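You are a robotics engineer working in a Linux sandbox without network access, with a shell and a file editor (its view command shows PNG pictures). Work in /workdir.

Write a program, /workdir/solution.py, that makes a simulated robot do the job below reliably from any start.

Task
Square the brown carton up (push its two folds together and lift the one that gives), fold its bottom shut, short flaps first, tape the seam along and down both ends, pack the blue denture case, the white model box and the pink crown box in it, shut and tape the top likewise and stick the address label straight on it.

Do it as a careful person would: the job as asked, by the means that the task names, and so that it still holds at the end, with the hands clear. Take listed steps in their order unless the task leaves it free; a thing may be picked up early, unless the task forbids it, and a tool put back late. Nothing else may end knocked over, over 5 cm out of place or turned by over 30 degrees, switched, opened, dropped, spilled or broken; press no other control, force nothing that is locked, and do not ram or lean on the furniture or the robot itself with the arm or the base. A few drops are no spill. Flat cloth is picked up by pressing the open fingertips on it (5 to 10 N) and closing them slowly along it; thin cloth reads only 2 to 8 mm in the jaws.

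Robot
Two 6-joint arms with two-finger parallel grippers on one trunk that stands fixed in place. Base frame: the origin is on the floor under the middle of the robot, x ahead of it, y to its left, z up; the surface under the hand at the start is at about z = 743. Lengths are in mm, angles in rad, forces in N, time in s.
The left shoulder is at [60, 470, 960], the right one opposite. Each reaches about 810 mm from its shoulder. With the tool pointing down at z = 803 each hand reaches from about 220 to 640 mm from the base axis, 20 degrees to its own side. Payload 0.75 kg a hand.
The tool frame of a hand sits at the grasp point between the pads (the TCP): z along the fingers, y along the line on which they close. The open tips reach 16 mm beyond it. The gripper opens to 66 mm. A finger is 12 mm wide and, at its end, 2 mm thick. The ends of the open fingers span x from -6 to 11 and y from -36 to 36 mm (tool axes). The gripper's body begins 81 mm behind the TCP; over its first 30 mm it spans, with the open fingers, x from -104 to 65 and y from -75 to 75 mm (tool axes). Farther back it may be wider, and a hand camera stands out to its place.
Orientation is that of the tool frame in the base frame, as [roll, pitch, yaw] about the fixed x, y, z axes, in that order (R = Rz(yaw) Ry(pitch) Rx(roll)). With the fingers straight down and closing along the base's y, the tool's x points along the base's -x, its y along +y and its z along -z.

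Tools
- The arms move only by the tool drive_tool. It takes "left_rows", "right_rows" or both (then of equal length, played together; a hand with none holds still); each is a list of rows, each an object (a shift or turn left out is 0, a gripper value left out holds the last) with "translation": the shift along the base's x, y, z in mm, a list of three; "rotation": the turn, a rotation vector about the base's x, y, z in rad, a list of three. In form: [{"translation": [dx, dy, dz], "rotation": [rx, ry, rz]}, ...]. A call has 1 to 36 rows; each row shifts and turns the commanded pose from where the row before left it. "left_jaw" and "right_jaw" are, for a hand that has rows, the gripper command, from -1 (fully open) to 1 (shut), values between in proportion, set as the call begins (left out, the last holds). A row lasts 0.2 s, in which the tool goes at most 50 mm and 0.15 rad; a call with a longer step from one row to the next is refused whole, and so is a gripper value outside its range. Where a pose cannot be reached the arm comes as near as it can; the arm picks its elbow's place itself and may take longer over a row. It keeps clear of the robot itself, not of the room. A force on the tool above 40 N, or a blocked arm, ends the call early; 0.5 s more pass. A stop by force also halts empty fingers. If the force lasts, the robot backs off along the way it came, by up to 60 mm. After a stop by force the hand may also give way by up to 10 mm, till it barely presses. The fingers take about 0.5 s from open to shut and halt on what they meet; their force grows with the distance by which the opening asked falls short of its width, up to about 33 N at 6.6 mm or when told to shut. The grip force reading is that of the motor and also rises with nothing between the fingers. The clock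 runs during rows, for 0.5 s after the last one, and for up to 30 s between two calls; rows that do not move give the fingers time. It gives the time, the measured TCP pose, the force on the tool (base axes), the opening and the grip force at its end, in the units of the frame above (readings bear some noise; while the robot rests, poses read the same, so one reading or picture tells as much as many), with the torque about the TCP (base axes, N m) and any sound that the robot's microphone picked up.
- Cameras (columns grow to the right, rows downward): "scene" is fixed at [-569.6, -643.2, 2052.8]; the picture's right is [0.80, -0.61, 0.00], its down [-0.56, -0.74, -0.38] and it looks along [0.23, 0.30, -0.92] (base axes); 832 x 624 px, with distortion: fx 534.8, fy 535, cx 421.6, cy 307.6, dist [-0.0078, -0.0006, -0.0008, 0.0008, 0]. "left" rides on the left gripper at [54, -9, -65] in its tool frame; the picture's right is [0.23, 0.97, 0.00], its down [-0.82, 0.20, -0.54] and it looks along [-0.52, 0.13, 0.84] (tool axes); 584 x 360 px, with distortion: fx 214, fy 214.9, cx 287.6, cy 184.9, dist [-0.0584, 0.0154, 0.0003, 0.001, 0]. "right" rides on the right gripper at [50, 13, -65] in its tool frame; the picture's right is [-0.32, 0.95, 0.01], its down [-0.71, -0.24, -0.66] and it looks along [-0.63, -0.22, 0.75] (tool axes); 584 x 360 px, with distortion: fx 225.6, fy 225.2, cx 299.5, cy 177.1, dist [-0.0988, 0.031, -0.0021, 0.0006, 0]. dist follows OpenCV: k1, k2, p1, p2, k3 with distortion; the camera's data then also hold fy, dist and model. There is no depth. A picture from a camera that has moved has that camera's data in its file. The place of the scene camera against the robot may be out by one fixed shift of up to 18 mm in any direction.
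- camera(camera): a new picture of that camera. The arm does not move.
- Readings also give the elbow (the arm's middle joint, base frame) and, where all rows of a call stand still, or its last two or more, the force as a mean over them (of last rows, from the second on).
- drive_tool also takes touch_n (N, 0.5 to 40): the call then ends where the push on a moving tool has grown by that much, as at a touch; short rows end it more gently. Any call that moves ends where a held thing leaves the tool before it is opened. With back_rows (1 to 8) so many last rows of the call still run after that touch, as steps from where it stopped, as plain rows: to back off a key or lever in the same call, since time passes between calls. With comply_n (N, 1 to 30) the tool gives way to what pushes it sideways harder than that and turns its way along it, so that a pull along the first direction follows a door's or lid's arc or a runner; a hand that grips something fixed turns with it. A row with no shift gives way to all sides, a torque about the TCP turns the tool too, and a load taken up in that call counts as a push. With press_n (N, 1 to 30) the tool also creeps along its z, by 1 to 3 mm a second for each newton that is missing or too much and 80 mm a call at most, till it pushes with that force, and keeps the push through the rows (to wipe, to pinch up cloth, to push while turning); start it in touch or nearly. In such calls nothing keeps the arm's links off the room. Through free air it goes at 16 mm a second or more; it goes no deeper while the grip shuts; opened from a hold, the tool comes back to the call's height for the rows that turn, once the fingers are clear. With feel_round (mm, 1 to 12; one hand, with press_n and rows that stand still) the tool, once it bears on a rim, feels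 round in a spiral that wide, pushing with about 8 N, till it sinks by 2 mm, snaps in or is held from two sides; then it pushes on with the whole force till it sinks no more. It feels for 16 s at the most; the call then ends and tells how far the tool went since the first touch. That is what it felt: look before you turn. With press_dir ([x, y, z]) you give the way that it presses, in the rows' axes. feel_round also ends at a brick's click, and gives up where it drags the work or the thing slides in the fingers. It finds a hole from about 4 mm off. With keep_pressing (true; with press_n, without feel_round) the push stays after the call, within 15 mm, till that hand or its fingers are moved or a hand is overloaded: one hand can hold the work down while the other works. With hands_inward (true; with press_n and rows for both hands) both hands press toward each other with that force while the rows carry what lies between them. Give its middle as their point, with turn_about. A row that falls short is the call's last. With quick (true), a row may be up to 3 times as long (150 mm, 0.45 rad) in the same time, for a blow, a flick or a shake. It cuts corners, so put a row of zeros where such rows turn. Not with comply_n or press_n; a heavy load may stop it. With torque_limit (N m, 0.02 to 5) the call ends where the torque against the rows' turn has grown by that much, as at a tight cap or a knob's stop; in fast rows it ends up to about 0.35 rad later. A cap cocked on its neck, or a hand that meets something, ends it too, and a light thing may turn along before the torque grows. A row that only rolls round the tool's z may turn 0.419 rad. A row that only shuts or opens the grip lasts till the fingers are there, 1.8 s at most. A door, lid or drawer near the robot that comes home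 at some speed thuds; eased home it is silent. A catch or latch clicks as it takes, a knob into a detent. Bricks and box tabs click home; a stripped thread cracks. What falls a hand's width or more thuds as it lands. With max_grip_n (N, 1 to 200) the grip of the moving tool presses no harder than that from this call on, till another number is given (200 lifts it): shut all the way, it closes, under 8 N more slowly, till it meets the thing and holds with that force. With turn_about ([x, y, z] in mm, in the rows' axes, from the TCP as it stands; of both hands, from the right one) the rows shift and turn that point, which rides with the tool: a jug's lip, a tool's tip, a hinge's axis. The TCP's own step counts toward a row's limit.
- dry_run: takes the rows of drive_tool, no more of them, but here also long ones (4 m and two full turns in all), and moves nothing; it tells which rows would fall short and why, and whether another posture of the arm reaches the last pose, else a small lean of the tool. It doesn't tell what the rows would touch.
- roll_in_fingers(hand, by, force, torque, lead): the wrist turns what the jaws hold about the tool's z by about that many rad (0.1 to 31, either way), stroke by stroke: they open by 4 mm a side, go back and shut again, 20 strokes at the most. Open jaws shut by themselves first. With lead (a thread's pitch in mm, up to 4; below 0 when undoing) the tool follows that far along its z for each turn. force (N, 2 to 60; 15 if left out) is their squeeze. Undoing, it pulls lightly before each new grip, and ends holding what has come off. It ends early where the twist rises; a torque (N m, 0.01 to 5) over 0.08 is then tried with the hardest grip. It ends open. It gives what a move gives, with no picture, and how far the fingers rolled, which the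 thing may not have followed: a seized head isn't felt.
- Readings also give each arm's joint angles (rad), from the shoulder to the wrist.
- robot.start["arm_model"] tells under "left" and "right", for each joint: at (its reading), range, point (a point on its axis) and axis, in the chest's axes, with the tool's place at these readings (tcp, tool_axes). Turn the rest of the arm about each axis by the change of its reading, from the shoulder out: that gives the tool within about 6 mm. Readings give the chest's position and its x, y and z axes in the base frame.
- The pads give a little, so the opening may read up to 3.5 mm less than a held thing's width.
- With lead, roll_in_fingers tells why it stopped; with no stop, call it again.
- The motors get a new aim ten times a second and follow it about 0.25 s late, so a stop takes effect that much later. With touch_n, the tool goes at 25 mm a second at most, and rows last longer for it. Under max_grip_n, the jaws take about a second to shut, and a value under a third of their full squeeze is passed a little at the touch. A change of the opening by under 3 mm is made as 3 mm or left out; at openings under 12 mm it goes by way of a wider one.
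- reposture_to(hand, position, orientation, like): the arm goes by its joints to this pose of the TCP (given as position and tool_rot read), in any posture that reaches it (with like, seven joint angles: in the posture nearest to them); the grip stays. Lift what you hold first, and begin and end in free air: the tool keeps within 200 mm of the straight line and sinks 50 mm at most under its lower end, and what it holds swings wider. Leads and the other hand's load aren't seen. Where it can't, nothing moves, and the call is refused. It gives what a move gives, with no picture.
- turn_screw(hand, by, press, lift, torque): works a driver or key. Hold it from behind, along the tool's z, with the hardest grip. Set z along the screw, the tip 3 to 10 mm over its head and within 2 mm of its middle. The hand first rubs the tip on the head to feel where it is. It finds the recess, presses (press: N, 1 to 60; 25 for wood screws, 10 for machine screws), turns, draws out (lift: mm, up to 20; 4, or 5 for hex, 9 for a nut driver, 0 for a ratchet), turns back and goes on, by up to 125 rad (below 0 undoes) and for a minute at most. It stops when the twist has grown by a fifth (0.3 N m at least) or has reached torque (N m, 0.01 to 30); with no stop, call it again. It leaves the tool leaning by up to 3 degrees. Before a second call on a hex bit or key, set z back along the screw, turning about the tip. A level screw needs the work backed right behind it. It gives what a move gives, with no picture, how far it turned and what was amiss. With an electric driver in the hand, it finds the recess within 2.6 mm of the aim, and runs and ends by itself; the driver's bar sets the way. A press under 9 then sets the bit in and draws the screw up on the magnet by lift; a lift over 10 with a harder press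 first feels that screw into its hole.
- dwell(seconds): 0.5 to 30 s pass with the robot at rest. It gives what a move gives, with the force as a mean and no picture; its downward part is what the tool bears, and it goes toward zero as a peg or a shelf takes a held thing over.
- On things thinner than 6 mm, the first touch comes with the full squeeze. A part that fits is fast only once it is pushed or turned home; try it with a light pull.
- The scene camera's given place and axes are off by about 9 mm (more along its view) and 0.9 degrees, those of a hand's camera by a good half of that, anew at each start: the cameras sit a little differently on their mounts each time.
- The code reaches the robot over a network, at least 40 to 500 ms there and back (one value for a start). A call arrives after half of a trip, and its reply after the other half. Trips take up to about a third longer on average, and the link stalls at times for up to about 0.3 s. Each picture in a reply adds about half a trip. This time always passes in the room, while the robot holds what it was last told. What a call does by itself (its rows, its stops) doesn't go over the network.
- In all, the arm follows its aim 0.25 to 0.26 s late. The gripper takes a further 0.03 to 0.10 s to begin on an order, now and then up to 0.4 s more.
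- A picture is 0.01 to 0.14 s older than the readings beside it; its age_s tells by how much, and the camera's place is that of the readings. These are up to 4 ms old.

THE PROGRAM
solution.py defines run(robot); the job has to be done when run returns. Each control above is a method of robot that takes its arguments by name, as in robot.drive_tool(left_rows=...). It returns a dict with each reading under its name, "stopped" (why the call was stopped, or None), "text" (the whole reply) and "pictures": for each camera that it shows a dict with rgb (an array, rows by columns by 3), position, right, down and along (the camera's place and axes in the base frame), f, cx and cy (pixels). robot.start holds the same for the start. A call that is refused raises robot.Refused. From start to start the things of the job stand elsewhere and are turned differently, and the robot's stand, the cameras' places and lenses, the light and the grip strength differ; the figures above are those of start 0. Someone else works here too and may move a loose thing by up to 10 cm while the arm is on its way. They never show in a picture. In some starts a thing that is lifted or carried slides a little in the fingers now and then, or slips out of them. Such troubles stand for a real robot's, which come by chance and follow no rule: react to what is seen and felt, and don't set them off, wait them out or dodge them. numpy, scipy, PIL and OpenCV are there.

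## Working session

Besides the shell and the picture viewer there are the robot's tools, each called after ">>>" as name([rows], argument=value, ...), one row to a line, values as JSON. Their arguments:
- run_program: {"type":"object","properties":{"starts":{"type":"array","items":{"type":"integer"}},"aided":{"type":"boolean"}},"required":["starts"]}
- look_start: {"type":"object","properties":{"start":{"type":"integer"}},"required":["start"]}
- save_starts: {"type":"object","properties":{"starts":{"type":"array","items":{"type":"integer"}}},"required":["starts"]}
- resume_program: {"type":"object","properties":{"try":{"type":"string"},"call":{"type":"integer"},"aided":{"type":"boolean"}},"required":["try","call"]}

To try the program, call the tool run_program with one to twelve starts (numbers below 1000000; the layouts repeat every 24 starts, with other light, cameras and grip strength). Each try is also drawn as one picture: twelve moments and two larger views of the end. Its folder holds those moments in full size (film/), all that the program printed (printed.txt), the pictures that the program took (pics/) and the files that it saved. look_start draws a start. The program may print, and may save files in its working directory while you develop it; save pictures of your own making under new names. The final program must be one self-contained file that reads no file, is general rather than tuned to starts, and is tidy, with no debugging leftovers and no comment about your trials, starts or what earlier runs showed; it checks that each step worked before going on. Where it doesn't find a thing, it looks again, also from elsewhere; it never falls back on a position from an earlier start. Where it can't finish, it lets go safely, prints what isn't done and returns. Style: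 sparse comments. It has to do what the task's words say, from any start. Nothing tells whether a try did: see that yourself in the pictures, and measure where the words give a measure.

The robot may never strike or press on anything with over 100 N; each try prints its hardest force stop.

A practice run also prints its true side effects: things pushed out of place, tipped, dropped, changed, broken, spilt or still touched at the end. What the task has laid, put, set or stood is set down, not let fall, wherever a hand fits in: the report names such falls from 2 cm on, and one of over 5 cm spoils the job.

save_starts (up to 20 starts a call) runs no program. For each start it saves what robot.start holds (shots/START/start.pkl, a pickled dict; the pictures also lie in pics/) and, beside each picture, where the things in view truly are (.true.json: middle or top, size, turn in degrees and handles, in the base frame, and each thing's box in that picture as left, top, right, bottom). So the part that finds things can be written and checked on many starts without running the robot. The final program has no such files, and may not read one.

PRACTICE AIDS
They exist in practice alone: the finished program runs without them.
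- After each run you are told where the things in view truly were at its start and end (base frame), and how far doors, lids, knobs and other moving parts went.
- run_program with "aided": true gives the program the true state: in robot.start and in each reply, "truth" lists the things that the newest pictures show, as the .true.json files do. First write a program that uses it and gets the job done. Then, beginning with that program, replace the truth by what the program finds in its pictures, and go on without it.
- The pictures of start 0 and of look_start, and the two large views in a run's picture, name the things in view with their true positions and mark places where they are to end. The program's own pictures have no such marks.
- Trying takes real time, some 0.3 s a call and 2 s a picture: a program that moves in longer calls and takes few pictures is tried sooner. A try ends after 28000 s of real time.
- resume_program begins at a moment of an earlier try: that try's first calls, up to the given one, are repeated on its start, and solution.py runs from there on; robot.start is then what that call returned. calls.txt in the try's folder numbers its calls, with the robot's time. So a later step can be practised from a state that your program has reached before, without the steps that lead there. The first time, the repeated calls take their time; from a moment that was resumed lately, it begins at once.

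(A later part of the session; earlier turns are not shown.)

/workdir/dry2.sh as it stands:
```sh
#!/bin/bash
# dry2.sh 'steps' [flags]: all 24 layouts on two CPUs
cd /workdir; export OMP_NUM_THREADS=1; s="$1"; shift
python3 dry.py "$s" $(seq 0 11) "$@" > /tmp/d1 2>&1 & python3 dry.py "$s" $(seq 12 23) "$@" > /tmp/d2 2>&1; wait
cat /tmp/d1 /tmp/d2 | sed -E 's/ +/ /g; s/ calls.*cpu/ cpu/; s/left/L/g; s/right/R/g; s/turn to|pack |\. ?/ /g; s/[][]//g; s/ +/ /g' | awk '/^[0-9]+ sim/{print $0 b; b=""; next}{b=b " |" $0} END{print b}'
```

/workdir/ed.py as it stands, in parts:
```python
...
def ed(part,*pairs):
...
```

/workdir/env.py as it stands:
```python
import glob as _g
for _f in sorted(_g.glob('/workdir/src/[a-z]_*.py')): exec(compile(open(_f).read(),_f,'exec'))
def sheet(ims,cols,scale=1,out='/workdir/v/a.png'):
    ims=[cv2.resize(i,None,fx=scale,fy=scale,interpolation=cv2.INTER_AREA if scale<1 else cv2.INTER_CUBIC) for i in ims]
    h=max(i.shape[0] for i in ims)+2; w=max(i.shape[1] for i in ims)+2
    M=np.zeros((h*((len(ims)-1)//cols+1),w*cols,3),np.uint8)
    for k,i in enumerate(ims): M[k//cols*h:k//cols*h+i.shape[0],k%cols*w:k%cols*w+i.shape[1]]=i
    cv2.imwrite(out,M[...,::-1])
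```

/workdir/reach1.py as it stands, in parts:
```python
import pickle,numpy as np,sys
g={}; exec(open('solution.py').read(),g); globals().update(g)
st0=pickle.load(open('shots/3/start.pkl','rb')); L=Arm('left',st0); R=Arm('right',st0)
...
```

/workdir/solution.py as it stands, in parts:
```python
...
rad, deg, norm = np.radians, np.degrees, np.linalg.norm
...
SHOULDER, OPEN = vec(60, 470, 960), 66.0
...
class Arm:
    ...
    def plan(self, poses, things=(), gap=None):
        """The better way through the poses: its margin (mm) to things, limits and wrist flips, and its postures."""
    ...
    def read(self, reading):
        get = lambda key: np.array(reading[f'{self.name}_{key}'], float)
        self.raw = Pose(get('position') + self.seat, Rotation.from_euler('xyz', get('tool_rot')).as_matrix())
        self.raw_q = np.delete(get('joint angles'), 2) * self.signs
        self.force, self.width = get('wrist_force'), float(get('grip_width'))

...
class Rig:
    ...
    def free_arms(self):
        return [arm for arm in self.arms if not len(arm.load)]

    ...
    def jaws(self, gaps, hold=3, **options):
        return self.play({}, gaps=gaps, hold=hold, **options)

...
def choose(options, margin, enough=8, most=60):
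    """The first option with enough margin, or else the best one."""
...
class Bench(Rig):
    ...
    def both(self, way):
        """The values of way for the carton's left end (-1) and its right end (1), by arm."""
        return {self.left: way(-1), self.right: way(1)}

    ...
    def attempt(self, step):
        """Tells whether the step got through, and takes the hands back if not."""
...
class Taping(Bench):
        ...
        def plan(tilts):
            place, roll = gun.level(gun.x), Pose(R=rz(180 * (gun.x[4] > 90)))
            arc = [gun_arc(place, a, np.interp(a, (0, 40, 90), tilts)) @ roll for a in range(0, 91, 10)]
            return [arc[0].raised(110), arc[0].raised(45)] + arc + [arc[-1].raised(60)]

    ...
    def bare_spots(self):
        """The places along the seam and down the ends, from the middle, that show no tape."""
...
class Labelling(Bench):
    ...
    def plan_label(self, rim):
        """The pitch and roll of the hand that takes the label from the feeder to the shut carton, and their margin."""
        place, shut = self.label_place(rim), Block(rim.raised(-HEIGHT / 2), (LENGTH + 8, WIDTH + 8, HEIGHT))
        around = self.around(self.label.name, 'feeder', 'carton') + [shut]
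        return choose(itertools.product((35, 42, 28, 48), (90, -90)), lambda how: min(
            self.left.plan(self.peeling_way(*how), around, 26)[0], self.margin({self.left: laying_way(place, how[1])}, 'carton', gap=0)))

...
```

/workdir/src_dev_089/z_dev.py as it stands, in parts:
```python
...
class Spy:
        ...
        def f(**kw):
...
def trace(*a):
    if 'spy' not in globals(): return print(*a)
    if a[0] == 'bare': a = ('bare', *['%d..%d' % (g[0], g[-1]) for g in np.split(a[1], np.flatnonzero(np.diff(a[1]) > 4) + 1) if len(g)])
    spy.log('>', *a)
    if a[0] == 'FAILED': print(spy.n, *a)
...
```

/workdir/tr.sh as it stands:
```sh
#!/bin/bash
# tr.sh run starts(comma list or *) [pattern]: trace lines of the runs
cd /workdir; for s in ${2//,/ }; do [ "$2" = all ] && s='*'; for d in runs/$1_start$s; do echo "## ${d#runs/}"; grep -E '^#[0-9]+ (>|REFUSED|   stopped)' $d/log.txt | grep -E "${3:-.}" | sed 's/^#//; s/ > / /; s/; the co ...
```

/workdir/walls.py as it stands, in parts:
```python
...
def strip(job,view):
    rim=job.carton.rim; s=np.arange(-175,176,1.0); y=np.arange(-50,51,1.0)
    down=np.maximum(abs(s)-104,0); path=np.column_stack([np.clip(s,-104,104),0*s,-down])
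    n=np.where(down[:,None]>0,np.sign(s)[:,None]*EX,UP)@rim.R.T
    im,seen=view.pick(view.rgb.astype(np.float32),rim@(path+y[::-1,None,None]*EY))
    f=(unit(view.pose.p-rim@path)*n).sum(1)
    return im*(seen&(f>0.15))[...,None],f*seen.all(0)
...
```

```bash
cd /workdir && cat src/e_things.py; ./tr.sh 089 33,61 'roller|again|bare|held' | awk '/^##/ || ($1>355 && $1<400) || ($1>875 && $1<925)' | cut -c1-150 | head -90
```

```text
# ---------------------------------------------------------------- the things

BENCH, FEEDER = 743, 75
LENGTH, WIDTH, HEIGHT, FLAP, BOARD = 200, 140, 91, 71, 4
SIDES = LEFT, RIGHT, NEAR, FAR = range(4)


def frame(x):
    return Pose(x[:3], rz(x[3]))


class Carton:
    """Its x holds the point of the table under its middle, its yaw, its skew and the angles of the four flaps
    that are up or, while it lies, toward the robot. Its length runs from the left arm to the right one."""
    name = 'carton'

    def __init__(self):
        self.x, self.lying, self.lower, self.taped = None, True, 0, False

    def middle(self, x):
        if self.lying:
            return frame(x) @ Pose(UP * (WIDTH / 2 * cosd(x[4]) + BOARD), rx(90))
        return frame(x).raised(HEIGHT / 2 + (BOARD / 2 if self.lower else FLAP))

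    @property
    def rim(self):
        return self.middle(self.x).raised(HEIGHT / 2)

    @property
    def flaps(self):
        return self.x[5:]

    def blocks(self, x):
        across, pose, blocks = rz(-x[4]) @ EY * WIDTH / 2, self.middle(x), []
        for side, wall in enumerate((Pose(-EX * LENGTH / 2, rz(180 - x[4])), Pose(EX * LENGTH / 2, rz(-x[4])),
                                     Pose(-across, rz(-90)), Pose(across, rz(90)))):
            wall = pose @ wall @ Pose(EX * BOARD / 2)
            length, top = (WIDTH, HEIGHT / 2 - 3.5) if side < NEAR else (LENGTH, HEIGHT / 2)
            blocks.append(Block(wall, (BOARD, length, 2 * top)))
            for end, angle in ((1, x[5 + side]), (-1, self.lower)):
                hinge = wall @ Pose(UP * end * top, ry(-end * angle))
                blocks.append(Block(hinge.ahead(end * FLAP / 2), (BOARD, length - 6, FLAP)))
        return blocks

    def turned(self, spot):
        """The carton after a quarter turn away from the robot."""
        other = copy.copy(self)
        other.lying, other.lower, other.taped = not self.lying, self.lower if self.lying else 90, False
        other.x = vec(*spot.p, spot.yaw, 2, 0, 0, 0, 0)
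        return other

    def find(self, views, area, floor):
        if self.x is None:
            return self.find_flat(views, area, floor)
        outline = Outline(self.blocks, self.x, views, step=12)
        found = (self.find_flat(views, area, floor) if self.x[4] > 85
                 else self.fit(outline, outline.sweep(self.x, 44, range(-15, 16, 3))))
        if found[1] > 0.48:
            return found
        guesses = [x for skew in ((0,) if self.lower or self.taped else range(0, 81 if self.lying else 41, 10))
                   for x in outline.sweep(changed(self.x, 4, skew), 140, range(-48, 49, 6))]
        return max(found, self.fit(outline, sorted(guesses, key=outline.score)[-5:]), key=lambda f: f[1])

    def fit(self, outline, guesses, again=True):
        fixed, found = self.lying or self.taped, []
        for x in guesses:
            lean = vec(*rz(x[3])[:, 0] * -self.lying * WIDTH / 2 * sind(1) * cosd(x[4]), 0, 1, 0, 0, 0, 0)
            x = max((x + k * lean for k in range(-12, 13, 2) if not (k and (self.lower or self.taped))), key=outline.score)
            for side in () if fixed else SIDES:
                angles = [a for a in range(-12, 91, 3) if side >= NEAR or abs(a - self.flaps[side]) < 36]
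                x = outline.scan(x, 5 + side, angles)
            found.append(outline.refine(x, (8, 8, 0.3, 4, 4) + (0 if fixed else 6,) * 4))
        rating = lambda f: outline.score(f[0]) * f[1]
        best = max(found, key=rating)
        if again and best[1] < 0.75:
            return max(best, self.fit(outline, [changed(best[0], [3, 4], best[0][3:5] + d) for d in (-3, 3)], False), key=rating)
        return best

    def find_flat(self, views, area, floor):
        creases = [((-170, y), (170, y)) for y in (-115, -44, 44, 115)]
        folds = [((x, -115), (x, 115)) for x in (-170, 170)] + [((x, 45 * s), (x, 115 * s)) for x in (-34, -26) for s in (-1, 1)]
        found = []
        for z in (-2, 8, 18) if self.x is None else (9,):
            points = grid(*area, 4, floor + z)
            tones, seen = zip(*(view.pick(view.tone, points) for view in views))
            seen = ndimage.binary_erosion(seen, np.ones((1, 3, 3)))[..., None]
            u, v = ((g * seen).sum(0) / (seen.sum(0) + 0.1 * len(views)) for g in np.gradient(tones, axis=(2, 1)))
            slope = [(a * b).sum(-1).astype(np.float32) for a, b in ((u, u), (u, v), (v, v))]
            found.append(match(points, [(folds, lambda yaw: ridges(slope, yaw, 0.02)),
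                                        (creases, lambda yaw: ridges(slope, yaw + 90, 0.02))], range(-170, 10, 2)))
        pose, _ = max(found, key=lambda f: f[1])
        x = vec(*pose.raised(-10).p, pose.yaw, 88, 0, 0, 0, 0)
        x, share = Outline(self.blocks, x, views, step=16).refine(x, (9, 9, 9 if self.x is None else 0.3, 3))
        return x, 1.25 * share


class Box:
    """One of the things to pack. Its x holds the middle of its bottom, its yaw and its size."""

    def __init__(self, name, size, radius, colour, patch_colour, patch):
        self.name, self.size, self.radius = name, vec(*size), radius
        self.colour, self.patch_colour, self.patch = colour, patch_colour, patch
        self.x, self.tumbled, self.upright = None, False, True

    def blocks(self, x):
        length, width, y = self.patch * x[[4, 5, 5]] * self.upright
        body = frame(x).raised(x[6] / 2), x[4:7]
        return [Rounded(*body, self.radius) if self.radius else Block(*body),
                Block(frame(x) @ Pose((0, y, x[6])), (length, width, 0))]

    def find(self, views, area, floor):
        found = []
        for order in ([0, 1, 2], [0, 1, 2], [0, 2, 1], [1, 2, 0])[:4 if self.tumbled else 1]:
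            self.upright = not found
            found.append((*self.find_lying(views, area, floor, self.size[order]), self.upright))
        x, score, self.upright = max(found, key=lambda f: f[1])
        return x, score

    def find_lying(self, views, area, floor, size):
        points, (length, width, y) = grid(*area, 2.5, floor + size[2]), self.patch * size[[0, 1, 1]] * self.upright
        body = vote(views, points, self.colour)
        parts = [(oblong(0.82 * size[0], 0.72 * size[1] - y, -y / 2), body), (oblong(*size[:2] + 20), 1 - body)]
        if self.upright:
            parts.append((oblong(0.8 * length, 0.6 * width, y), vote(views, points, self.patch_colour)))
        pose, score = match(points, parts, range(0, 360 if y else 180, 6))
        x = vec(*pose.p[:2], floor, pose.yaw, *size)
        outline = Outline(self.blocks, x, nearest(views, pose.p), step=5)
        x, share = outline.refine(outline.sweep(x, 4, range(-12, 13, 4))[0], (5, 5, 0.3, 6, 3, 2, 2), (2, 1.5, 1, 0.8, 0.8))
        return x, min(score if self.upright else score ** 3, share)


class Label:
    """The label on its feeder; its x axis leads from the free end to the feeder."""
    name = 'address label'
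    x = None

    @staticmethod
    def blocks(x):
        return [Block(frame(x), (114, 76, 0)), Block(frame(x) @ Pose(-3 * EX), (20, 62, 0))]

    @property
    def feeder(self):
        return Block(frame(self.x) @ Pose((32, 0, -38)), (110, 120, 74))

    def find(self, views, area, floor):
        points = grid(*area, 3, floor + FEEDER)
        white = vote(views, points, 'white')
        pose, score = match(points, [(oblong(12, 54), vote(views, points, 'red')), (oblong(104, 68), white),
                                     (oblong(134, 96), 1 - white)], range(-90, 90, 4))
        x = vec(*pose.p, pose.yaw)
        x, share = Outline(self.blocks, x, nearest(views, pose.p)).refine(x, (5, 5, 3, 4))
        return x, min(score, share)


class Gun:
    """The tape gun. Its origin is the middle of the roller; its x axis leads from the handle to it and z out of the hub.
    Its x holds the middle of the roll and the yaw, roll and pitch."""
    name = 'tape gun'
    hub, handle = vec(-106, 60, 1), vec(-236, 36, 0)
    parts = (Drum(Pose(hub), (110, 110, 50)), Drum(Pose(hub), (76, 76, 50.2)), Drum(Pose(), (23, 23, 52)),
             Block(Pose((-233, 36, 0)), (126, 21, 29)), Wedge(Pose((-88, 36.5, -27.5)), (190, 81, 2)))
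    x, tumbled = None, False

    def pose(self, x):
        return frame(x) @ Pose(R=rx(x[4]) @ ry(x[5])) @ Pose(-self.hub)

    def level(self, x):
        """The pose of a gun that lies flat, hub up, with its handle in the same place."""
        return Pose(self.pose(x) @ self.handle, rz(x[3])) @ Pose(-self.handle)

    def blocks(self, x):
        return [self.pose(x) @ part for part in self.parts]

    def find(self, views, area, floor):
        points, found = grid(*area, 4, floor + 54), []
        red, brown, handle = vote(views, points, 'red'), vote(views, points, 'brown'), vote(views, points - 18 * UP, 'red')
        for roll, bare in ((0, slice(12)), (180, slice(9, 11)))[:1 + self.tumbled]:
            pose, score = match(points, [(circle(28)[bare], red), (circle(47)[bare], brown), (circle(66), 1 - red),
                                         ([[(x, -24 * cosd(roll)) for x in (-180, -80)]], handle)], range(0, 360, 4))
            x = vec(*pose.p[:2], floor + 29 - roll / 60, pose.yaw, roll, 0)
            outline = Outline(self.blocks, x, nearest(views, pose.p))
            x, share = outline.refine(outline.sweep(x, 8, range(-12, 13, 2))[0], (5, 5, 2, 4) + (4, 4) * self.tumbled)
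            found.append((x, min(score, share)))
        return max(found, key=lambda f: f[1])


class HeldGun(Gun):
    """Its x holds how far the gun has slipped in the fingers, and its swing, pry and twist between them."""
    bulk = vec((0, 0, 14, 15), (0, 0, -14, 15), (-35, 18, 0, 30), (-180, 36, 0, 18),
               *[(30 * cosd(a) - 107, 30 * sind(a) + 60, 0, 29) for a in range(0, 360, 60)])
    x = vec(-3, 1, 0, 133, 0, 0)

    def __init__(self, arm):
        self.arm = arm

    @staticmethod
    def grip(x):
        return Pose(x[:3] + Gun.handle, rx(x[5]) @ rz(-x[4]) @ pointing(x[3])).ahead(-13)

    def find(self, views):
        hand = self.arm.pose
        shape = lambda x: [pose @ part for pose in [hand @ self.grip(x).inv()] for part in self.parts]
        outline = Outline(shape, self.x, views)
        x, pries = changed(self.x, [1, 5], (1, 0)), np.arange(-8, 11, 1.5)
        x = outline.best(x, [changed(x, [3, 4], (swing, pry)) for swing in np.arange(95, 165, 1.5) for pry in pries])
        x = outline.best(x, [changed(x, [0, 4], (x[0] + slip, pry)) for slip in range(-30, 25, 6) for pry in pries])
        x = outline.best(x, [changed(x, [0, 2, 3], (x[0] + slip, sunk, x[3] - (sunk - x[2]) / 2.4 + swing))
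                             for slip in (-6, 0, 6) for sunk in range(-12, 29, 4) for swing in np.arange(-3, 4, 1.5)])
        return outline.refine(x, (6, 2, 4, 3, 3, 3))


def nearest(views, point, count=8):
    return sorted((v for v in views if v.pick(v.clear, point[None])[1][0]), key=lambda v: norm(v.pose.p - point))[:count]


## 089_start33
358 held [ -3.   1.  -2. 131.  -6.  -0.] 0.76 true swing 131 pry -5 h [ 2. -3. 12.]
371 roller [-138  -10  -15] aim 0 model -5 true y -8 tilt 91 w 22.7 swing 131 x -138 z -11  
372 roller [-132  -43   -6] aim 5 model 3 true y 2 tilt 90 w 22.7 swing 130 x -136 z -44  
376 roller [-114  -43   -5] aim 5 model 9 true y 2 tilt 91 w 23.5 swing 132 x -112 z -42  rip
377 roller [-114   -5  -14] aim 13 model 15 true y 1 tilt 94 w 24.3 swing 133 x -115 z -9  rip, rip
378 roller [-114   24  -16] aim 13 model 11 true y -8 tilt 93 w 21.9 swing 133 x -113 z 17  
379 roller [-83  26 -16] aim 13 model 13 true y -6 tilt 92 w 21.9 swing 133 x -79 z 19  
380 roller [-83  12 -16] aim 13 model 15 true y -4 tilt 92 w 21.9 swing 133 x -83 z 12  rip
381 roller [ 56  12 -16] aim 13 model 13 true y 3 tilt 91 w 21.9 swing 132 x 50 z 11  rip, rip, rip, rip
382 roller [180  70 -30] aim 0 model -1 true y -7 tilt 91 w 21.9 swing 131 x 187 z 59  rip, snap
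390 held [ -9.   1.  -1. 131.  -1.   1.] 0.77 true swing 131 pry -1 h [ 7. -2. 15.]
882 roller [-138  -10  -15] aim 0 model -1 true y -4 tilt 90 w 23.2 swing 137 x -138 z -11  
883 roller [-132  -43   -6] aim 5 model 6 true y 2 tilt 90 w 22.1 swing 137 x -147 z -44  
884 roller [-114  -43   -5] aim 5 model 11 true y 2 tilt 93 w 24.0 swing 139 x -114 z -43  rip
885 roller [-114   -5  -14] aim 13 model 16 true y 3 tilt 96 w 24.6 swing 140 x -112 z -11  rip
885 climb again
886 roller [-132  -43   -6] aim 15 model 15 true y 4 tilt 92 w 21.9 swing 139 x -129 z -48  snap
887 roller [-114  -43   -5] aim 15 model 21 true y 5 tilt 94 w 24.0 swing 140 x -114 z -48  rip
888 roller [-114   -5  -14] aim 23 model 29 true y 10 tilt 97 w 24.6 swing 141 x -115 z -15  
888 climb again
889 roller [-132  -43   -6] aim -5 model -6 true y -11 tilt 91 w 21.9 swing 137 x -129 z -52  
891 roller [-114  -43   -5] aim -5 model 2 true y -6 tilt 92 w 23.8 swing 138 x -113 z -53  
891 climb again
892 roller [-132  -43   -6] aim 24 model 24 true y 7 tilt 92 w 21.9 swing 140 x -130 z -55  
893 roller [-114  -43   -5] aim 24 model 32 true y 17 tilt 93 w 23.8 swing 140 x -115 z -55  
893 climb again
894 roller [-132  -43   -6] aim -14 model -17 true y -22 tilt 90 w 21.9 swing 137 x -133 z -65  snap
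896 roller [-114  -43   -5] aim -14 model -10 true y -17 tilt 91 w 23.5 swing 138 x -114 z -53  
896 climb again
897 roller [-114   24  -16] aim 5 model 6 true y -2 tilt 91 w 21.9 swing 138 x -111 z 1  
898 roller [-83  26 -16] aim 5 model 6 true y -2 tilt 91 w 21.9 swing 138 x -87 z 12  
902 roller [-83  12 -16] aim 5 model 18 true y 4 tilt 90 w 21.9 swing 139 x -91 z 11  
902 stroke again
904 roller [-83  26 -16] aim 15 model 18 true y 10 tilt 90 w 21.9 swing 138 x -86 z 12  
908 roller [-83  12 -16] aim 15 model 23 true y 15 tilt 90 w 21.9 swing 138 x -92 z 11  
908 stroke again
910 roller [-83  26 -16] aim -5 model -4 true y 1 tilt 88 w 21.9 swing 135 x -79 z 12  rip
911 roller [-83  12 -16] aim -5 model 9 true y 1 tilt 89 w 21.9 swing 138 x -79 z 12  
911 stroke again
913 roller [-83  26 -16] aim 24 model 21 true y 21 tilt 89 w 21.9 swing 136 x -81 z 12  
917 roller [-83  12 -16] aim 24 model 35 true y 26 tilt 89 w 21.9 swing 138 x -85 z 11  
917 stroke again
919 roller [-83  26 -16] aim -14 model -14 true y -21 tilt 91 w 21.9 swing 137 x -81 z 12  
921 roller [-83  12 -16] aim -14 model -3 true y -16 tilt 90 w 21.9 swing 139 x -83 z 12  
921 stroke again
923 roller [180  70 -30] aim 0 model 3 true y -2 tilt 90 w 21.9 swing 138 x 185 z 60  snap
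## 089_start61
360 roller [-138  -10  -15] aim 0 model 1 true y 1 tilt 91 w 21.8 swing 134 x -133 z -15  
361 roller [-132  -43   -6] aim 5 model 5 true y 6 tilt 91 w 21.8 swing 134 x -127 z -47  
363 roller [-114  -43   -5] aim 5 model 8 true y 8 tilt 91 w 23.4 swing 134 x -115 z -48  
363 climb again
364 roller [-132  -43   -6] aim 15 model 10 true y 5 tilt 91 w 21.8 swing 134 x -132 z -54  
366 roller [-114  -43   -5] aim 15 model 22 true y 22 tilt 90 w 23.4 swing 134 x -113 z -43  
366 climb again
367 roller [-132  -43   -6] aim -5 model -7 true y -5 tilt 90 w 21.8 swing 133 x -133 z -55  
369 roller [-114  -43   -5] aim -5 model -1 true y 1 tilt 90 w 23.4 swing 133 x -114 z -46  
369 climb again
370 roller [-132  -43   -6] aim 24 model 26 true y 22 tilt 90 w 21.8 swing 134 x -136 z -51  
374 roller [-114  -43   -5] aim 24 model 29 true y 26 tilt 91 w 23.4 swing 134 x -114 z -54  
374 climb again
375 roller [-132  -43   -6] aim -14 model -13 true y -10 tilt 90 w 21.8 swing 133 x -133 z -64  
377 roller [-114  -43   -5] aim -14 model -11 true y -7 tilt 89 w 23.4 swing 133 x -114 z -51  
377 climb again
378 roller [-114   24  -16] aim 5 model 4 true y 7 tilt 90 w 21.8 swing 133 x -116 z 5  
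379 roller [-83  26 -16] aim 5 model 5 true y 8 tilt 90 w 21.8 swing 133 x -88 z 12  
382 roller [-83  12 -16] aim 5 model 17 true y 10 tilt 90 w 21.8 swing 135 x -90 z 11  rip
383 roller [ 56  12 -16] aim 5 model 4 true y 8 tilt 90 w 23.2 swing 133 x 15 z 11  rip, rip, rip
384 roller [180  70 -30] aim 0 model 1 true y 7 tilt 90 w 21.8 swing 133 x 182 z 54  rip, snap
392 held [-14.   2.  -2. 132.   0.   0.] 0.67 true swing 133 pry -1 h [ 6.  6. 31.]
899 held [ -2.   1.   1. 119.  -0.   0.] 0.73 true swing 121 pry -0 h [ 1.  6. 19.]
914 roller [ 22  26 -30] aim 0 model 1 true y -1 tilt 91 w 21.8 swing 121 x 27 z 22  
916 roller [ 22  12 -30] aim 0 model -3 true y -2 tilt 91 w 21.8 swing 120 x 21 z 11  rip
917 roller [114  12 -18] aim 0 model -9 true y -9 tilt 92 w 21.8 swing 120 x 123 z -1  rip, rip
918 roller [132   6 -82] aim 0 model -1 true y -1 tilt 91 w 21.9 swing 120 x 133 z 7  
919 roller [128 -24 -82] aim -5 model -5 true y -4 tilt 91 w 21.9 swing 120 x 128 z -20  
921 roller [114 -24 -82] aim -5 model -5 true y 8 tilt 93 w 23.1 swing 117 x 117 z -26  rip
922 roller [114 -55 -77] aim -5 model -3 true y 10 tilt 92 w 23.1 swing 117 x 117 z -54  rip, snap, rip
923 roller [215  70 -30] aim 0 model 1 true y 15 tilt 90 w 22.9 swing 117 x 220 z 69  snap
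```

```bash
cd /workdir && diff -rq src src_dev_089; ls exp | tail -5; ls runs | tail -3; cat dry_more.py | cut -c1-200; cat t1.py | cut -c1-200
```

```text
h3.py
more_old.py
r.py
r1.py
s1.py
089_start75
089_start77
089_start80
HeldGun.find=lambda s,v:(changed(s.x,[3,4],(job.sw,0)),1)
class _O:
    def __init__(s,*a,**k): pass
    def refine(s,x,*a): return x,1
    def sweep(s,x,*a): return [x]
Outline=_O
_p=Rig.play
def _play(s,tracks,pushes=None,gaps=None,**o):
    r=_p(s,tracks,pushes,gaps,**o); s.heard='rip, rip'; names=[f.name for f in traceback.extract_stack()]
    if 'take_gun' in names and s.right.gap==0: s.right.width=20
    return r
Rig.play=_play
Taping.bare_spots=lambda s:(setattr(s.carton,"taped",True),s.put(s.carton,changed(s.carton.x,range(5,9),90)),s.locate_carton(),[s.look(s.carton.rim @ (-104 * a.side, 0, -10), [a], 290, 2, (40, 48, 32)
def inverted(s):
    s.carton=s.carton.turned(next(s.spots(s.work_cost,range(-100,-40,8)))); s.put(s.carton,changed(s.carton.x,range(5,9),90)); s.carton.taped=True
    for a in s.arms: arrive(a,a.ik(Pose((300,480*a.side,1060),pointing(0)),vec(0,0,2,0,1,0)))
Job.inverted=inverted
_p2=Rig.play
def _play2(s,*a,**o):
    r=_p2(s,*a,**o)
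    if {'pack','move_box'} & {f.name for f in traceback.extract_stack()}:
        for a in s.arms:
            if a.gap==0: a.width=getattr(s,"ww",50)
    return r
Rig.play=_play2
_bn=Packing.bring_near
def bn(s,b):
    s.n=getattr(s,'n',0)+1
    if s.n>4: raise Failed('too many relays')
    _bn(s,b)
Packing.bring_near=bn
Rig.hop=lambda s,a,q:Rig.play(s,{a:between(a.goal_q,q)},hop=1)
_pu=Packing.pick_up
def pu(s,b,a,g): s.ww=box_width(b.x[4:],g); _pu(s,b,a,g)
Packing.pick_up=pu
_O.best=lambda s,x,o:x
_lf=Label.find
Label.find=lambda s,v,a,f:(changed(s.x,3,job.carton.x[3]) if f>job.floor+5 else s.x,1)
_cl=Turning.clamp
def cl(s,ways,gap):
    for a,w in ways.items():
        m,tr=a.plan(w,s.around('carton'),gap)
        if m<3:
            r=[a.room(q) for q in tr]; B=[a.balls(q,gap) for q in tr]
            print('   CL',a.name,'room',round(min(r)*100),'at',int(np.argmin(r)),[(k[:5],round(v.min()),f'{v.argmin()}/{len(v)}') for k in s.things if k!='carton' and (v:=clearance(B,s.things[k])).min
    _cl(s,ways,gap)
Turning.clamp=cl

_tg=Taping.take_gun
def tg(s):
    s.sw=None; _tg(s); g=np.random.default_rng(int(abs(s.carton.x[:2].sum()))); s.sw=g.uniform(114,133); s.fr=g.uniform(15,28)
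Taping.take_gun=tg
_p3=Rig.play
def _play3(s,tracks,*a,**o):
    if getattr(s,'sw',None) and len(s.right.load) and not s.in_hand:
        slant=lambda q:deg(np.arcsin((s.right.fk(q)@HeldGun.grip(changed(HeldGun.x,3,s.sw)).inv()).R[2,2]))
        if s.right.weight>2:
            for q in tracks.get(s.right,[]): s.sw+=slant(q)-np.clip(slant(q),-s.fr,s.fr)
            if s.right.weight==3: print('slant',round(slant(q)),'fr',round(s.fr))
    return _p3(s,tracks,*a,**o)
Rig.play=_play3
_ro=Rig.route
def ro(s,a,g):
    c=_ro(s,a,g)
    if '-r' in sys.argv and 'lay_gun' in [f.name for f in traceback.extract_stack()]: print('   route',[deg(q).round().astype(int).tolist() for q in c],'maxtilt',round(max(deg(np.arccos(-a.fk(q).R[2,2
    return c
Rig.route=ro
exec(open('env.py').read())
def draw(v,O,x,col=(255,0,0),k=2):
    im=cv2.resize(v.rgb,None,fx=k,fy=k,interpolation=cv2.INTER_CUBIC)
    for w,_,_,px,_ in O.seen(x):
        if w is v:
            for p in px: cv2.circle(im,tuple(np.rint((p+.5)*k-.5).astype(int).tolist()),1,col,-1)
    return im
def crop(v,O,x,k=3,r=40):
    c=np.clip(v.project(np.mean([b.pose.p for b in O.shape(x)],0))[0],r,np.array(v.size)-r).astype(int); return draw(v,O,x,k=k)[(c[1]-r)*k:(c[1]+r)*k,(c[0]-r)*k:(c[0]+r)*k]
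def plan_view(job,polys=(),k=.36):
    im=cv2.resize(np.where(job.space>0,200,90).astype(np.uint8).T[::-1,::-1].copy(),None,fx=5*k,fy=5*k,interpolation=0); im=np.dstack([im]*3).copy()
    P=lambda p:np.rint((vec(AREA[1][1],AREA[1][0])-np.array(p)[...,1::-1])*k).astype(np.int32)
    for n,ts in job.things.items():
        for t in ts:
            if n in('table','stand'): continue
            if isinstance(t,Block): cv2.polylines(im,[cv2.convexHull(P(t.corners))],True,(120,60,0) if n=='carton' else (0,0,255))
            else: [cv2.circle(im,tuple(p.tolist()),1,(255,0,255)) for p in P(t)]
    for p,c in polys: cv2.polylines(im,[P(p)],True,c)
    return im
def why(a,poses):
    poses=filled(poses)
    for q in a.ik(poses[0]):
        t=[q]
        for p in poses[1:]: t.append(a.ik(p,t[-1]))
        r=[a.room(q) for q in t]; i=int(np.argmin(r)); print('  ',a.name,'room %.2f at %d/%d'%(r[i],i,len(t)),deg(t[i]).round(),'first',deg(t[0]).round()[3:],'last',deg(t[-1]).round()[3:],'jump %.2f'%
```

```bash
cd /workdir && export OMP_NUM_THREADS=1 && python3 - <<'E'
from ed import ed
ed('f',"""            trace('trouble', trouble, [f.name for f in traceback.extract_tb(trouble.__traceback__)[1:]])
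""","""            trace('trouble', trouble, [f.name for f in traceback.extract_tb(trouble.__traceback__)[1:]])
            print(f'Setback: {trouble}.')
""")
ed('g',"""        spot, margin = choose(spots, lambda s: m - 50""","""        spot, _ = choose(spots, lambda s: m - 50""",
 "round(spot.yaw), round(margin))","round(spot.yaw), round(_))")
ed('j',"way, margin = choose((lowering","way, _ = choose((lowering","trace('lay', round(margin)","trace('lay', round(_)",
"""                trace('bare', self.bare_spots())
""","""                self.bare_spots()
""")
ed('k',"spot, margin = choose(spots, lambda s: m - 150","spot, _ = choose(spots, lambda s: m - 150","spot.p[:2], round(margin))","spot.p[:2], round(_))",
"""            if margin >= 4:
                trace('pack', box.name[:5], plan[0].name, round(deg(np.arccos(-plan[1].R[2, 2]))), *plan[2:], round(margin))
            else:
""","""            trace('pack', box.name[:5], plan[0].name, round(deg(np.arccos(-plan[1].R[2, 2]))), *plan[2:], round(margin))
            if margin < 4:
""")
ed('l',"(pitch, roll), margin = self.plan_label(self.carton.rim)","(pitch, roll), _ = self.plan_label(self.carton.rim)","trace('label', pitch, roll, round(margin))","trace('label', pitch, roll, round(_))")
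ed('y',"self.attempt(lambda: self.jaws(self.both(lambda e: OPEN)))","self.attempt(lambda: self.jaws(dict.fromkeys(self.free_arms(), OPEN)))")
E
cat > mk.sh <<'E'
#!/bin/sh
# mk.sh [exp]: builds solution.py from src/[a-y]_*.py (final: trace lines stripped; else + dev harness and an experiment)
cd /workdir
if [ -n "$1" ]; then cat src/[a-y]_*.py src/z_dev.py exp/$1.py > solution.py
else python3 - <<'P'
import glob,re
s='\n\n\n'.join(open(f).read().strip('\n') for f in sorted(glob.glob('src/[a-y]_*.py')))+'\n'
open('solution.py','w').write(re.sub(r'(?m)^ *trace\(.*\n','',s))
P
fi
python3 -m py_compile solution.py
E
./mk.sh; wc solution.py; grep -n "trace\|truth\|spy" solution.py; python3 -m pyflakes solution.py 2>&1 | head; awk 'length>130' solution.py | wc -l
python3 - <<'E'
import ast,re,builtins,symtable
s=open('/workdir/solution.py').read(); t=ast.parse(s)
names=[n.name for n in ast.walk(t) if isinstance(n,(ast.FunctionDef,ast.ClassDef))]+[x.id for n in t.body if isinstance(n,ast.Assign) for x in ast.walk(n) if isinstance(x,ast.Name) and isinstance(x.ctx,ast.Store)]
print('unused',[n for n in names if len(re.findall(r'\b'+n+r'\b',s))<2])
g={}; exec(s,g)
def walk(tb):
    for y in tb.get_symbols():
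        if y.is_global() and y.get_name() not in g and not hasattr(builtins,y.get_name()): print('undefined',y.get_name(),tb.get_name())
        if tb.get_type()=='function' and y.is_local() and not y.is_referenced() and y.get_name() not in('_','self','.0') and not any(y.get_name() in c.get_identifiers() for c in tb.get_children()): print('unused local',y.get_name(),tb.get_name())
    for c in tb.get_children(): walk(c)
walk(symtable.symtable(s,'s','exec'))
E
timeout 500 ./dry2.sh "$(cut -d' ' -f2- ALL) finish" | cut -c1-150 | head -30
```

```text
  2374  14462 119720 solution.py
760:    return points[(np.bincount(point, norm(miss, axis=1) < 1) >= 3) & (np.trace(doubt, axis1=1, axis2=2) < 60)]
python3.13: No module named pyflakes
15
unused ['run', '__matmul__']
undefined y top
unused local step edges
unused local step edges
unused local step edges
unused local normals edges
unused local core edges
unused local step edges
unused local M ik
unused local gap gaps
unused local but around
unused local track play
unused local change play
unused local leg move
unused local random route
unused local spread route
unused local within settle
unused local most bear_down
unused local floor lines
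unused local step __init__
unused local score sweep
unused local radius circle
unused local x blocks
unused local pries find
unused local cost spots
unused local place turning_grips
unused local top plan_slide
unused local e lambda
unused local e lambda
unused local e lambda
unused local e lambda
unused local e lambda
unused local e lambda
unused local e lambda
unused local e lambda
unused local e lambda
unused local e lambda
unused local e lambda
unused local part crease_long_flaps
unused local e lambda
unused local grip taping_ways
unused local tilts plan
unused local place plan
unused local roll plan
unused local tilts lowering
unused local bare tape
unused local width edging_way
unused local base packing_way
unused local box grips
unused local yaw cost
unused local arm lambda
unused local side lambda
unused local place laying_way
unused local roll laying_way
unused local pitch peeling_way
unused local roll peeling_way
unused local x lambda
0 sim 1145s cpu 8 5 | 380 -160 -87 3 |slant 17 fr 17 | 360 -180 -82 16 | 380 -200 -82 9 | slide 380 -120 -83 0 26 |slant 20 fr 24 | label 35 90 22
1 sim 1136s cpu 7 2 | 360 -120 -83 8 |slant 14 fr 15 | 360 -160 -88 12 | 380 -200 -82 10 | slide 380 -120 -83 2 23 |slant 20 fr 24 | label 35 90 24
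2 sim 1198s cpu 10 0 | 400 -120 -83 9 |slant 24 fr 24 | 380 -100 -76 12 | 380 -200 -82 10 | slide 400 -120 -83 -101 25 |slant 24 fr 24 | label 35 90 3
3 sim 1220s cpu 16 6 | 380 -120 -83 10 |slant 24 fr 24 | 380 -120 -94 2 | 360 -140 -94 7 | slide 380 -120 -83 -6 19 |slant 24 fr 24 | label 35 90 31
4 sim 1139s cpu 10 5 | 420 -140 -83 10 |slant 20 fr 24 | 420 -140 -82 8 | 420 -160 -82 10 |slant 20 fr 24 | label 35 90 31
5 sim 1217s cpu 15 1 | 440 -140 -83 4 |slant 22 fr 22 | 440 -120 -82 9 | 440 -240 -82 1 | slide 440 -140 -83 -227 14 |slant 22 fr 22 | label 35 -90 10
6 sim 1270s cpu 14 8 | 360 -140 -83 10 |slant 17 fr 17 | slide 340 -140 -94 -6 36 | 360 -160 -88 12 | 400 -240 -82 10 | R room 0 02 jump 0 11 wrist 1 
7 sim 1120s cpu 20 9 | 360 -140 -87 6 |slant 17 fr 17 | 400 -160 -76 7 | 380 -160 -82 6 |slant 17 fr 17 | label 35 90 31
8 sim 1084s cpu 18 3 | 380 -120 -83 12 |slant 20 fr 24 | 400 -80 -70 1 | CL R room 3 at 16  | 400 0 -94 5 | slide 380 -120 -87 -369 16 |slant 24 fr 24
9 sim 1216s cpu 10 0 | 400 -140 -83 14 |slant 20 fr 24 | 380 -120 -88 13 | 360 -180 -94 10 |slant 20 fr 24 | label 35 90 29
10 sim 1096s cpu 8 4 | 400 -120 -83 9 |slant 20 fr 24 | 400 -100 -82 10 | 400 0 -82 10 | slide 420 -80 -79 -114 11 |slant 20 fr 22 | label 35 90 28
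11 sim 1094s cpu 13 4 | 320 -140 -87 11 |slant 20 fr 24 | 340 -200 -88 7 | 400 -240 -82 10 | slide 380 -160 -87 -125 22 |slant 17 fr 17 | label 28 -90
12 sim 1193s cpu 14 9 | 380 -160 -83 12 |slant 17 fr 17 | 360 -220 -82 6 | 380 -220 -70 8 | slide 360 -160 -91 -267 9 |slant 24 fr 24 | label 42 -90 4
13 sim 1170s cpu 9 5 | 380 -120 -83 9 |slant 20 fr 24 | 380 -120 -82 8 | 320 -140 -82 9 | slide 380 -120 -83 -4 23 |slant 20 fr 24 | label 35 90 40
14 sim 1194s cpu 13 5 | 400 -120 -83 8 |slant 24 fr 24 | 360 -140 -82 9 | 360 -140 -82 10 | slide 380 -100 -87 -6 20 |slant 24 fr 24 | label 35 90 40
15 sim 1092s cpu 7 0 | 380 -100 -79 10 |slant 20 fr 24 | 360 -60 -88 10 | 400 20 -82 10 | slide 380 -100 -83 -122 24 |slant 24 fr 24 | label 35 90 40
16 sim 1153s cpu 11 9 | 380 -120 -83 9 |slant 24 fr 24 | 380 -180 -88 1 | 380 -220 -82 9 | slide 380 -100 -87 -117 21 |slant 24 fr 24 | label 35 90 37
17 sim 1206s cpu 12 2 | 380 -140 -83 14 |slant 15 fr 15 | 380 -140 -88 9 | 340 -200 -94 8 |slant 20 fr 23 | label 35 90 14
18 sim 1210s cpu 11 8 | 380 -120 -83 9 |slant 24 fr 24 | 360 -140 -82 9 | 340 -140 -82 10 | slide 380 -120 -83 -4 23 |slant 24 fr 24 | label 35 90 40
19 sim 1188s cpu 9 0 | 400 -140 -83 14 |slant 20 fr 24 | 380 -120 -76 12 | 400 -220 -82 10 | slide 400 -120 -83 -118 25 |slant 20 fr 24 | label 35 90 
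20 sim 1136s cpu 9 1 | 380 -160 -83 13 |slant 17 fr 17 | 380 -180 -82 9 | 380 -200 -82 10 | slide 380 -120 -83 2 22 |slant 20 fr 24 | label 35 90 39
21 sim 1084s cpu 8 5 | 400 -120 -79 12 |slant 20 fr 24 | 380 -40 -94 8 | 380 0 -94 9 | slide 400 -100 -83 -373 19 |slant 20 fr 22 | label 35 90 12
22 sim 1176s cpu 23 9 | 380 -100 -79 8 |slant 24 fr 24 | 360 -40 -94 4 | 340 -80 -94 -1 | CL R room 32 at 0 ('tape ', -1, '14/17') | slide 380 -100 -8
23 sim 1196s cpu 10 0 | 400 -140 -83 14 |slant 20 fr 24 | 400 -120 -82 9 | 400 -220 -82 10 | slide 400 -120 -87 -120 26 |slant 20 fr 24 | label 35 90 
```

>>> run_program(starts=[100,101,102,103,104,105,106,107,108,109,110,111])

```text
start 100: the program ran to its end; ended at 1907 s after 967 calls; force stops 0; side effects: none; picture: runs/090_start100/film.png
truly, at the start (base frame, mm): brown carton middle [492.0, -49.0, 743.0], turned -86.0 degrees; blue denture case middle [521.0, 254.0, 760.0], turned -46.0 degrees; brown carton inside top [452.0, -52.0, 815.0], turned -86.0 degrees; white model box middle [466.0, 149.0, 764.0], turned 103.0 degrees; pink crown box middle [558.0, 80.0, 754.0], turned -131.0 degrees; address label middle [661.0, 187.0, 817.0], turned -86.0 degrees; new pink lower denture middle [516.0, 360.0, 752.0], turned -41.0 degrees; blue upper cast middle [526.0, 508.0, 841.0], turned -40.0 degrees; pink upper denture middle [523.0, 503.0, 814.0], turned -40.0 degrees; brown carton front bottom flap middle [410.0, -55.0, 743.0], turned to 0.0 degrees (shut 90.0, open 0.0); brown carton left bottom flap middle [412.0, -25.0, 750.0], turned to 0.0 degrees (shut 90.0, open 0.0); cracked brown lower denture middle [523.0, 503.0, 794.0], turned -40.0 degrees; brown carton back bottom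 flap middle [420.0, -194.0, 752.0], turned to 0.0 degrees (shut 90.0, open 0.0); articulator top plate middle [541.0, 525.0, 861.0], turned -40.0 degrees; brass thumb nut middle [605.0, 518.0, 865.0], turned -40.0 degrees; brown carton right bottom flap middle [426.0, -224.0, 746.0], turned to -0.0 degrees (shut 90.0, open 0.0)
truly, at the end (base frame, mm): brown carton middle [488.0, -130.0, 789.0], turned -92.0 degrees; address label middle [440.0, -130.0, 836.0], turned 178.0 degrees; brass thumb nut middle [524.0, 586.0, 865.0], turned -40.0 degrees; blue upper cast middle [526.0, 508.0, 841.0], turned -40.0 degrees; white felt cone middle [398.0, -549.0, 765.0], turned 38.0 degrees; blue felt cone middle [417.0, -496.0, 758.0], turned 94.0 degrees; articulator top plate middle [541.0, 525.0, 861.0], turned -40.0 degrees; pink upper denture middle [523.0, 503.0, 814.0], turned -40.0 degrees; cracked brown lower denture middle [523.0, 503.0, 794.0], turned -40.0 degrees; grey felt cone middle [417.0, -614.0, 762.0], turned 104.0 degrees; brass thumb nut middle [605.0, 518.0, 865.0], turned -40.0 degrees; articulator frame middle [534.0, 517.0, 806.0], turned -40.0 degrees; yellow mop wheel middle [475.0, -603.0, 747.0], turned 66.0 degrees; brown carton right top flap middle [415.0, -195.0, 831.0], turned to 90.0 degrees (shut 90.0, open 0.0); brown carton right wall middle [414.0, -231.0, 789.0], turned to 89.3 degrees (shut 90.0, open 0.0); black brush wheel middle [522.0, -540.0, 747.0], turned 49.0 degrees
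truly, parts that move: brown carton front bottom flap turns from 90 (shut) to 0 (open) degrees: 0 at the start, 0 to 90.3 on the way, 90 at the end; brown carton left bottom flap turns from 90 (shut) to 0 (open) degrees: 0 at the start, 0 to 102.9 on the way, 89.7 at the end; brown carton back bottom flap turns from 90 (shut) to 0 (open) degrees: 0 at the start, 0 to 90.4 on the way, 90 at the end; brown carton right bottom flap turns from 90 (shut) to 0 (open) degrees: -0 at the start, -0 to 103 on the way, 89.7 at the end; brown carton left wall turns from 90 (shut) to 0 (open) degrees: 2 at the start, 2 to 135 on the way, 89.3 at the end; brown carton left top flap turns from 90 (shut) to 0 (open) degrees: 0 at the start, 0 to 101.3 on the way, 90 at the end; brown carton front top flap turns from 90 (shut) to 0 (open) degrees: 0 at the start, -0.2 to 90.4 on the way, 90.3 at the end; brown carton back wall turns from 90 (shut) to 0 (open) degrees: 178 at the start, 45 to 178 on the way, 90.7 at the end

start 101: the program ran to its end; ended at 2563 s after 1335 calls; force stops 1, the hardest at 52 N; side effects: none; picture: runs/090_start101/film.png
truly, at the start (base frame, mm): brown carton middle [443.0, -34.0, 748.0], turned -87.0 degrees; blue denture case middle [515.0, 136.0, 766.0], turned -106.0 degrees; brown carton inside top [403.0, -36.0, 819.0], turned -87.0 degrees; white model box middle [395.0, 172.0, 771.0], turned -88.0 degrees; pink crown box middle [593.0, 104.0, 759.0], turned -155.0 degrees; address label middle [688.0, 146.0, 821.0], turned -74.0 degrees; brown carton back bottom flap middle [368.0, -178.0, 757.0], turned to 0.0 degrees (shut 90.0, open 0.0); brown carton right bottom flap middle [374.0, -208.0, 750.0],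 turned to -0.0 degrees (shut 90.0, open 0.0); brown carton front bottom flap middle [362.0, -38.0, 748.0], turned to 0.0 degrees (shut 90.0, open 0.0); brown carton back wall middle [450.0, -174.0, 757.0], turned to 178.0 degrees (shut 90.0, open 0.0); brown carton left bottom flap middle [364.0, -8.0, 754.0], turned to 0.0 degrees (shut 90.0, open 0.0); brown carton right wall middle [451.0, -204.0, 750.0], turned to 2.0 degrees (shut 90.0, open 0.0); brown carton left wall middle [441.0, -4.0, 754.0], turned to 2.0 degrees (shut 90.0, open 0.0); brown carton back top flap middle [531.0, -170.0, 757.0], turned to 0.0 degrees (shut 90.0, open 0.0); brown carton right top flap middle [529.0, -200.0, 750.0], turned to -0.0 degrees (shut 90.0, open 0.0); new pink lower denture middle [555.0, 370.0, 756.0], turned -56.0 degrees
truly, at the end (base frame, mm): brown carton middle [530.0, -112.0, 793.0], turned -81.0 degrees; address label middle [482.0, -124.0, 841.0], turned -170.0 degrees; white felt cone middle [403.0, -551.0, 770.0], turned 63.0 degrees; blue felt cone middle [457.0, -442.0, 762.0], turned 84.0 degrees; grey felt cone middle [470.0, -561.0, 766.0], turned 51.0 degrees; blue upper cast middle [590.0, 540.0, 838.0], turned -104.0 degrees; black brush wheel middle [523.0, -480.0, 752.0], turned 114.0 degrees; pink upper denture middle [585.0, 541.0, 812.0], turned -104.0 degrees; yellow mop wheel middle [525.0, -552.0, 752.0], turned 99.0 degrees; brass thumb nut middle [630.0, 479.0, 860.0], turned -104.0 degrees; articulator top plate middle [610.0, 534.0, 856.0], turned -104.0 degrees; cracked brown lower denture middle [585.0, 541.0, 794.0], turned -104.0 degrees; brown carton right top flap middle [470.0, -189.0, 835.0], turned to 89.9 degrees (shut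 90.0, open 0.0); brown carton right wall middle [476.0, -224.0, 793.0], turned to 89.7 degrees (shut 90.0, open 0.0); new pink lower denture middle [555.0, 370.0, 756.0], turned -56.0 degrees; brass thumb nut middle [654.0, 574.0, 860.0], turned -104.0 degrees
truly, parts that move: brown carton back bottom flap turns from 90 (shut) to 0 (open) degrees: 0 at the start, 0 to 90.4 on the way, 90 at the end; brown carton right bottom flap turns from 90 (shut) to 0 (open) degrees: -0 at the start, -0 to 105.7 on the way, 89.7 at the end; brown carton front bottom flap turns from 90 (shut) to 0 (open) degrees: 0 at the start, 0 to 90.3 on the way, 90 at the end; brown carton back wall turns from 90 (shut) to 0 (open) degrees: 178 at the start, 45 to 178 on the way, 90.3 at the end; brown carton left bottom flap turns from 90 (shut) to 0 (open) degrees: 0 at the start, 0 to 110.5 on the way, 89.7 at the end; brown carton right wall turns from 90 (shut) to 0 (open) degrees: 2 at the start, 2 to 135 on the way, 89.7 at the end; brown carton left wall turns from 90 (shut) to 0 (open) degrees: 2 at the start, 2 to 135 on the way, 89.7 at the end; brown carton back top flap turns from 90 (shut) to 0 (open) degrees: 0 at the start, -1.6 to 90.2 on the way, 90.2 at the end
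Setback: stopped in row 3 (left hand): the force on the tool passed its limit at 52 N (the readings are from after the stop); the commanded pose is now the measured one.

start 102: the program ran to its end; ended at 1975 s after 1009 calls; force stops 0; side effects: none; picture: runs/090_start102/film.png
truly, at the start (base frame, mm): brown carton middle [317.0, -238.0, 742.0], turned -106.0 degrees; blue denture case middle [317.0, -43.0, 761.0], turned 133.0 degrees; brown carton inside top [279.0, -227.0, 814.0], turned -106.0 degrees; white model box middle [461.0, -47.0, 762.0], turned -129.0 degrees; pink crown box middle [449.0, 48.0, 752.0], turned -76.0 degrees; address label middle [586.0, -42.0, 816.0], turned -101.0 degrees; brown carton back top flap middle [356.0, -395.0, 751.0], turned to 0.0 degrees (shut 90.0, open 0.0); brown carton front top flap middle [395.0, -261.0, 742.0], turned to 0.0 degrees (shut 90.0, open 0.0); brown carton left top flap middle [399.0, -231.0, 748.0], turned to 0.0 degrees (shut 90.0, open 0.0); brown carton back wall middle [278.0, -372.0, 751.0], turned to 178.0 degrees (shut 90.0, open 0.0); brown carton left wall middle [325.0, -209.0, 748.0], turned to 2.0 degrees (shut 90.0, open 0.0); red tape gun middle [429.0, -561.0, 769.0], turned -1.0 degrees; brown carton back bottom flap middle [200.0, -350.0, 751.0], turned to 0.0 degrees (shut 90.0, open 0.0); brown carton left bottom flap middle [251.0, -187.0, 748.0], turned to 0.0 degrees (shut 90.0, open 0.0); brown carton front bottom flap middle [239.0, -215.0, 742.0], turned to 0.0 degrees (shut 90.0, open 0.0); new pink lower denture middle [488.0, 190.0, 751.0], turned -147.0 degrees
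truly, at the end (base frame, mm): brown carton middle [467.0, -145.0, 788.0], turned -83.0 degrees; address label middle [419.0, -154.0, 835.0], turned -173.0 degrees; blue felt cone middle [241.0, -609.0, 756.0], turned 81.0 degrees; red tape gun middle [432.0, -562.0, 769.0], turned 0.0 degrees; blue upper cast middle [533.0, 345.0, 839.0], turned -119.0 degrees; brown carton right top flap middle [403.0, -219.0, 830.0], turned to 90.0 degrees (shut 90.0, open 0.0); black brush wheel middle [277.0, -658.0, 746.0], turned 104.0 degrees; pink upper denture middle [528.0, 348.0, 811.0], turned -119.0 degrees; brown carton right wall middle [407.0, -255.0, 788.0], turned to 89.6 degrees (shut 90.0, open 0.0); articulator top plate middle [553.0, 334.0, 858.0], turned -119.0 degrees; cracked brown lower denture middle [528.0, 348.0, 792.0], turned -119.0 degrees; white felt cone middle [152.0, -667.0, 764.0], turned 54.0 degrees; brass thumb nut middle [608.0, 363.0, 862.0], turned -119.0 degrees; brass thumb nut middle [558.0, 272.0, 862.0], turned -119.0 degrees; brown carton back top flap middle [359.0, -158.0, 833.0], turned to 90.3 degrees (shut 90.0, open 0.0); white felt wheel middle [445.0, -668.0, 746.0], turned 132.0 degrees
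truly, parts that move: brown carton back top flap turns from 90 (shut) to 0 (open) degrees: 0 at the start, -1.7 to 90.3 on the way, 90.3 at the end; brown carton front top flap turns from 90 (shut) to 0 (open) degrees: 0 at the start, -1.5 to 90.4 on the way, 90.3 at the end; brown carton left top flap turns from 90 (shut) to 0 (open) degrees: 0 at the start, 0 to 113.8 on the way, 90 at the end; brown carton back wall turns from 90 (shut) to 0 (open) degrees: 178 at the start, 45 to 178 on the way, 90.4 at the end; brown carton left wall turns from 90 (shut) to 0 (open) degrees: 2 at the start, 2 to 135 on the way, 89.6 at the end; brown carton back bottom flap turns from 90 (shut) to 0 (open) degrees: 0 at the start, 0 to 90.3 on the way, 90 at the end; brown carton left bottom flap turns from 90 (shut) to 0 (open) degrees: 0 at the start, 0 to 110.8 on the way, 89.7 at the end; brown carton front bottom flap turns from 90 (shut) to 0 (open) degrees: 0 at the start, -0.7 to 90.3 on the way, 90 at the end

start 103: the program ran to its end; ended at 521 s after 265 calls; force stops 0; side effects: none; picture: runs/090_start103/film.png
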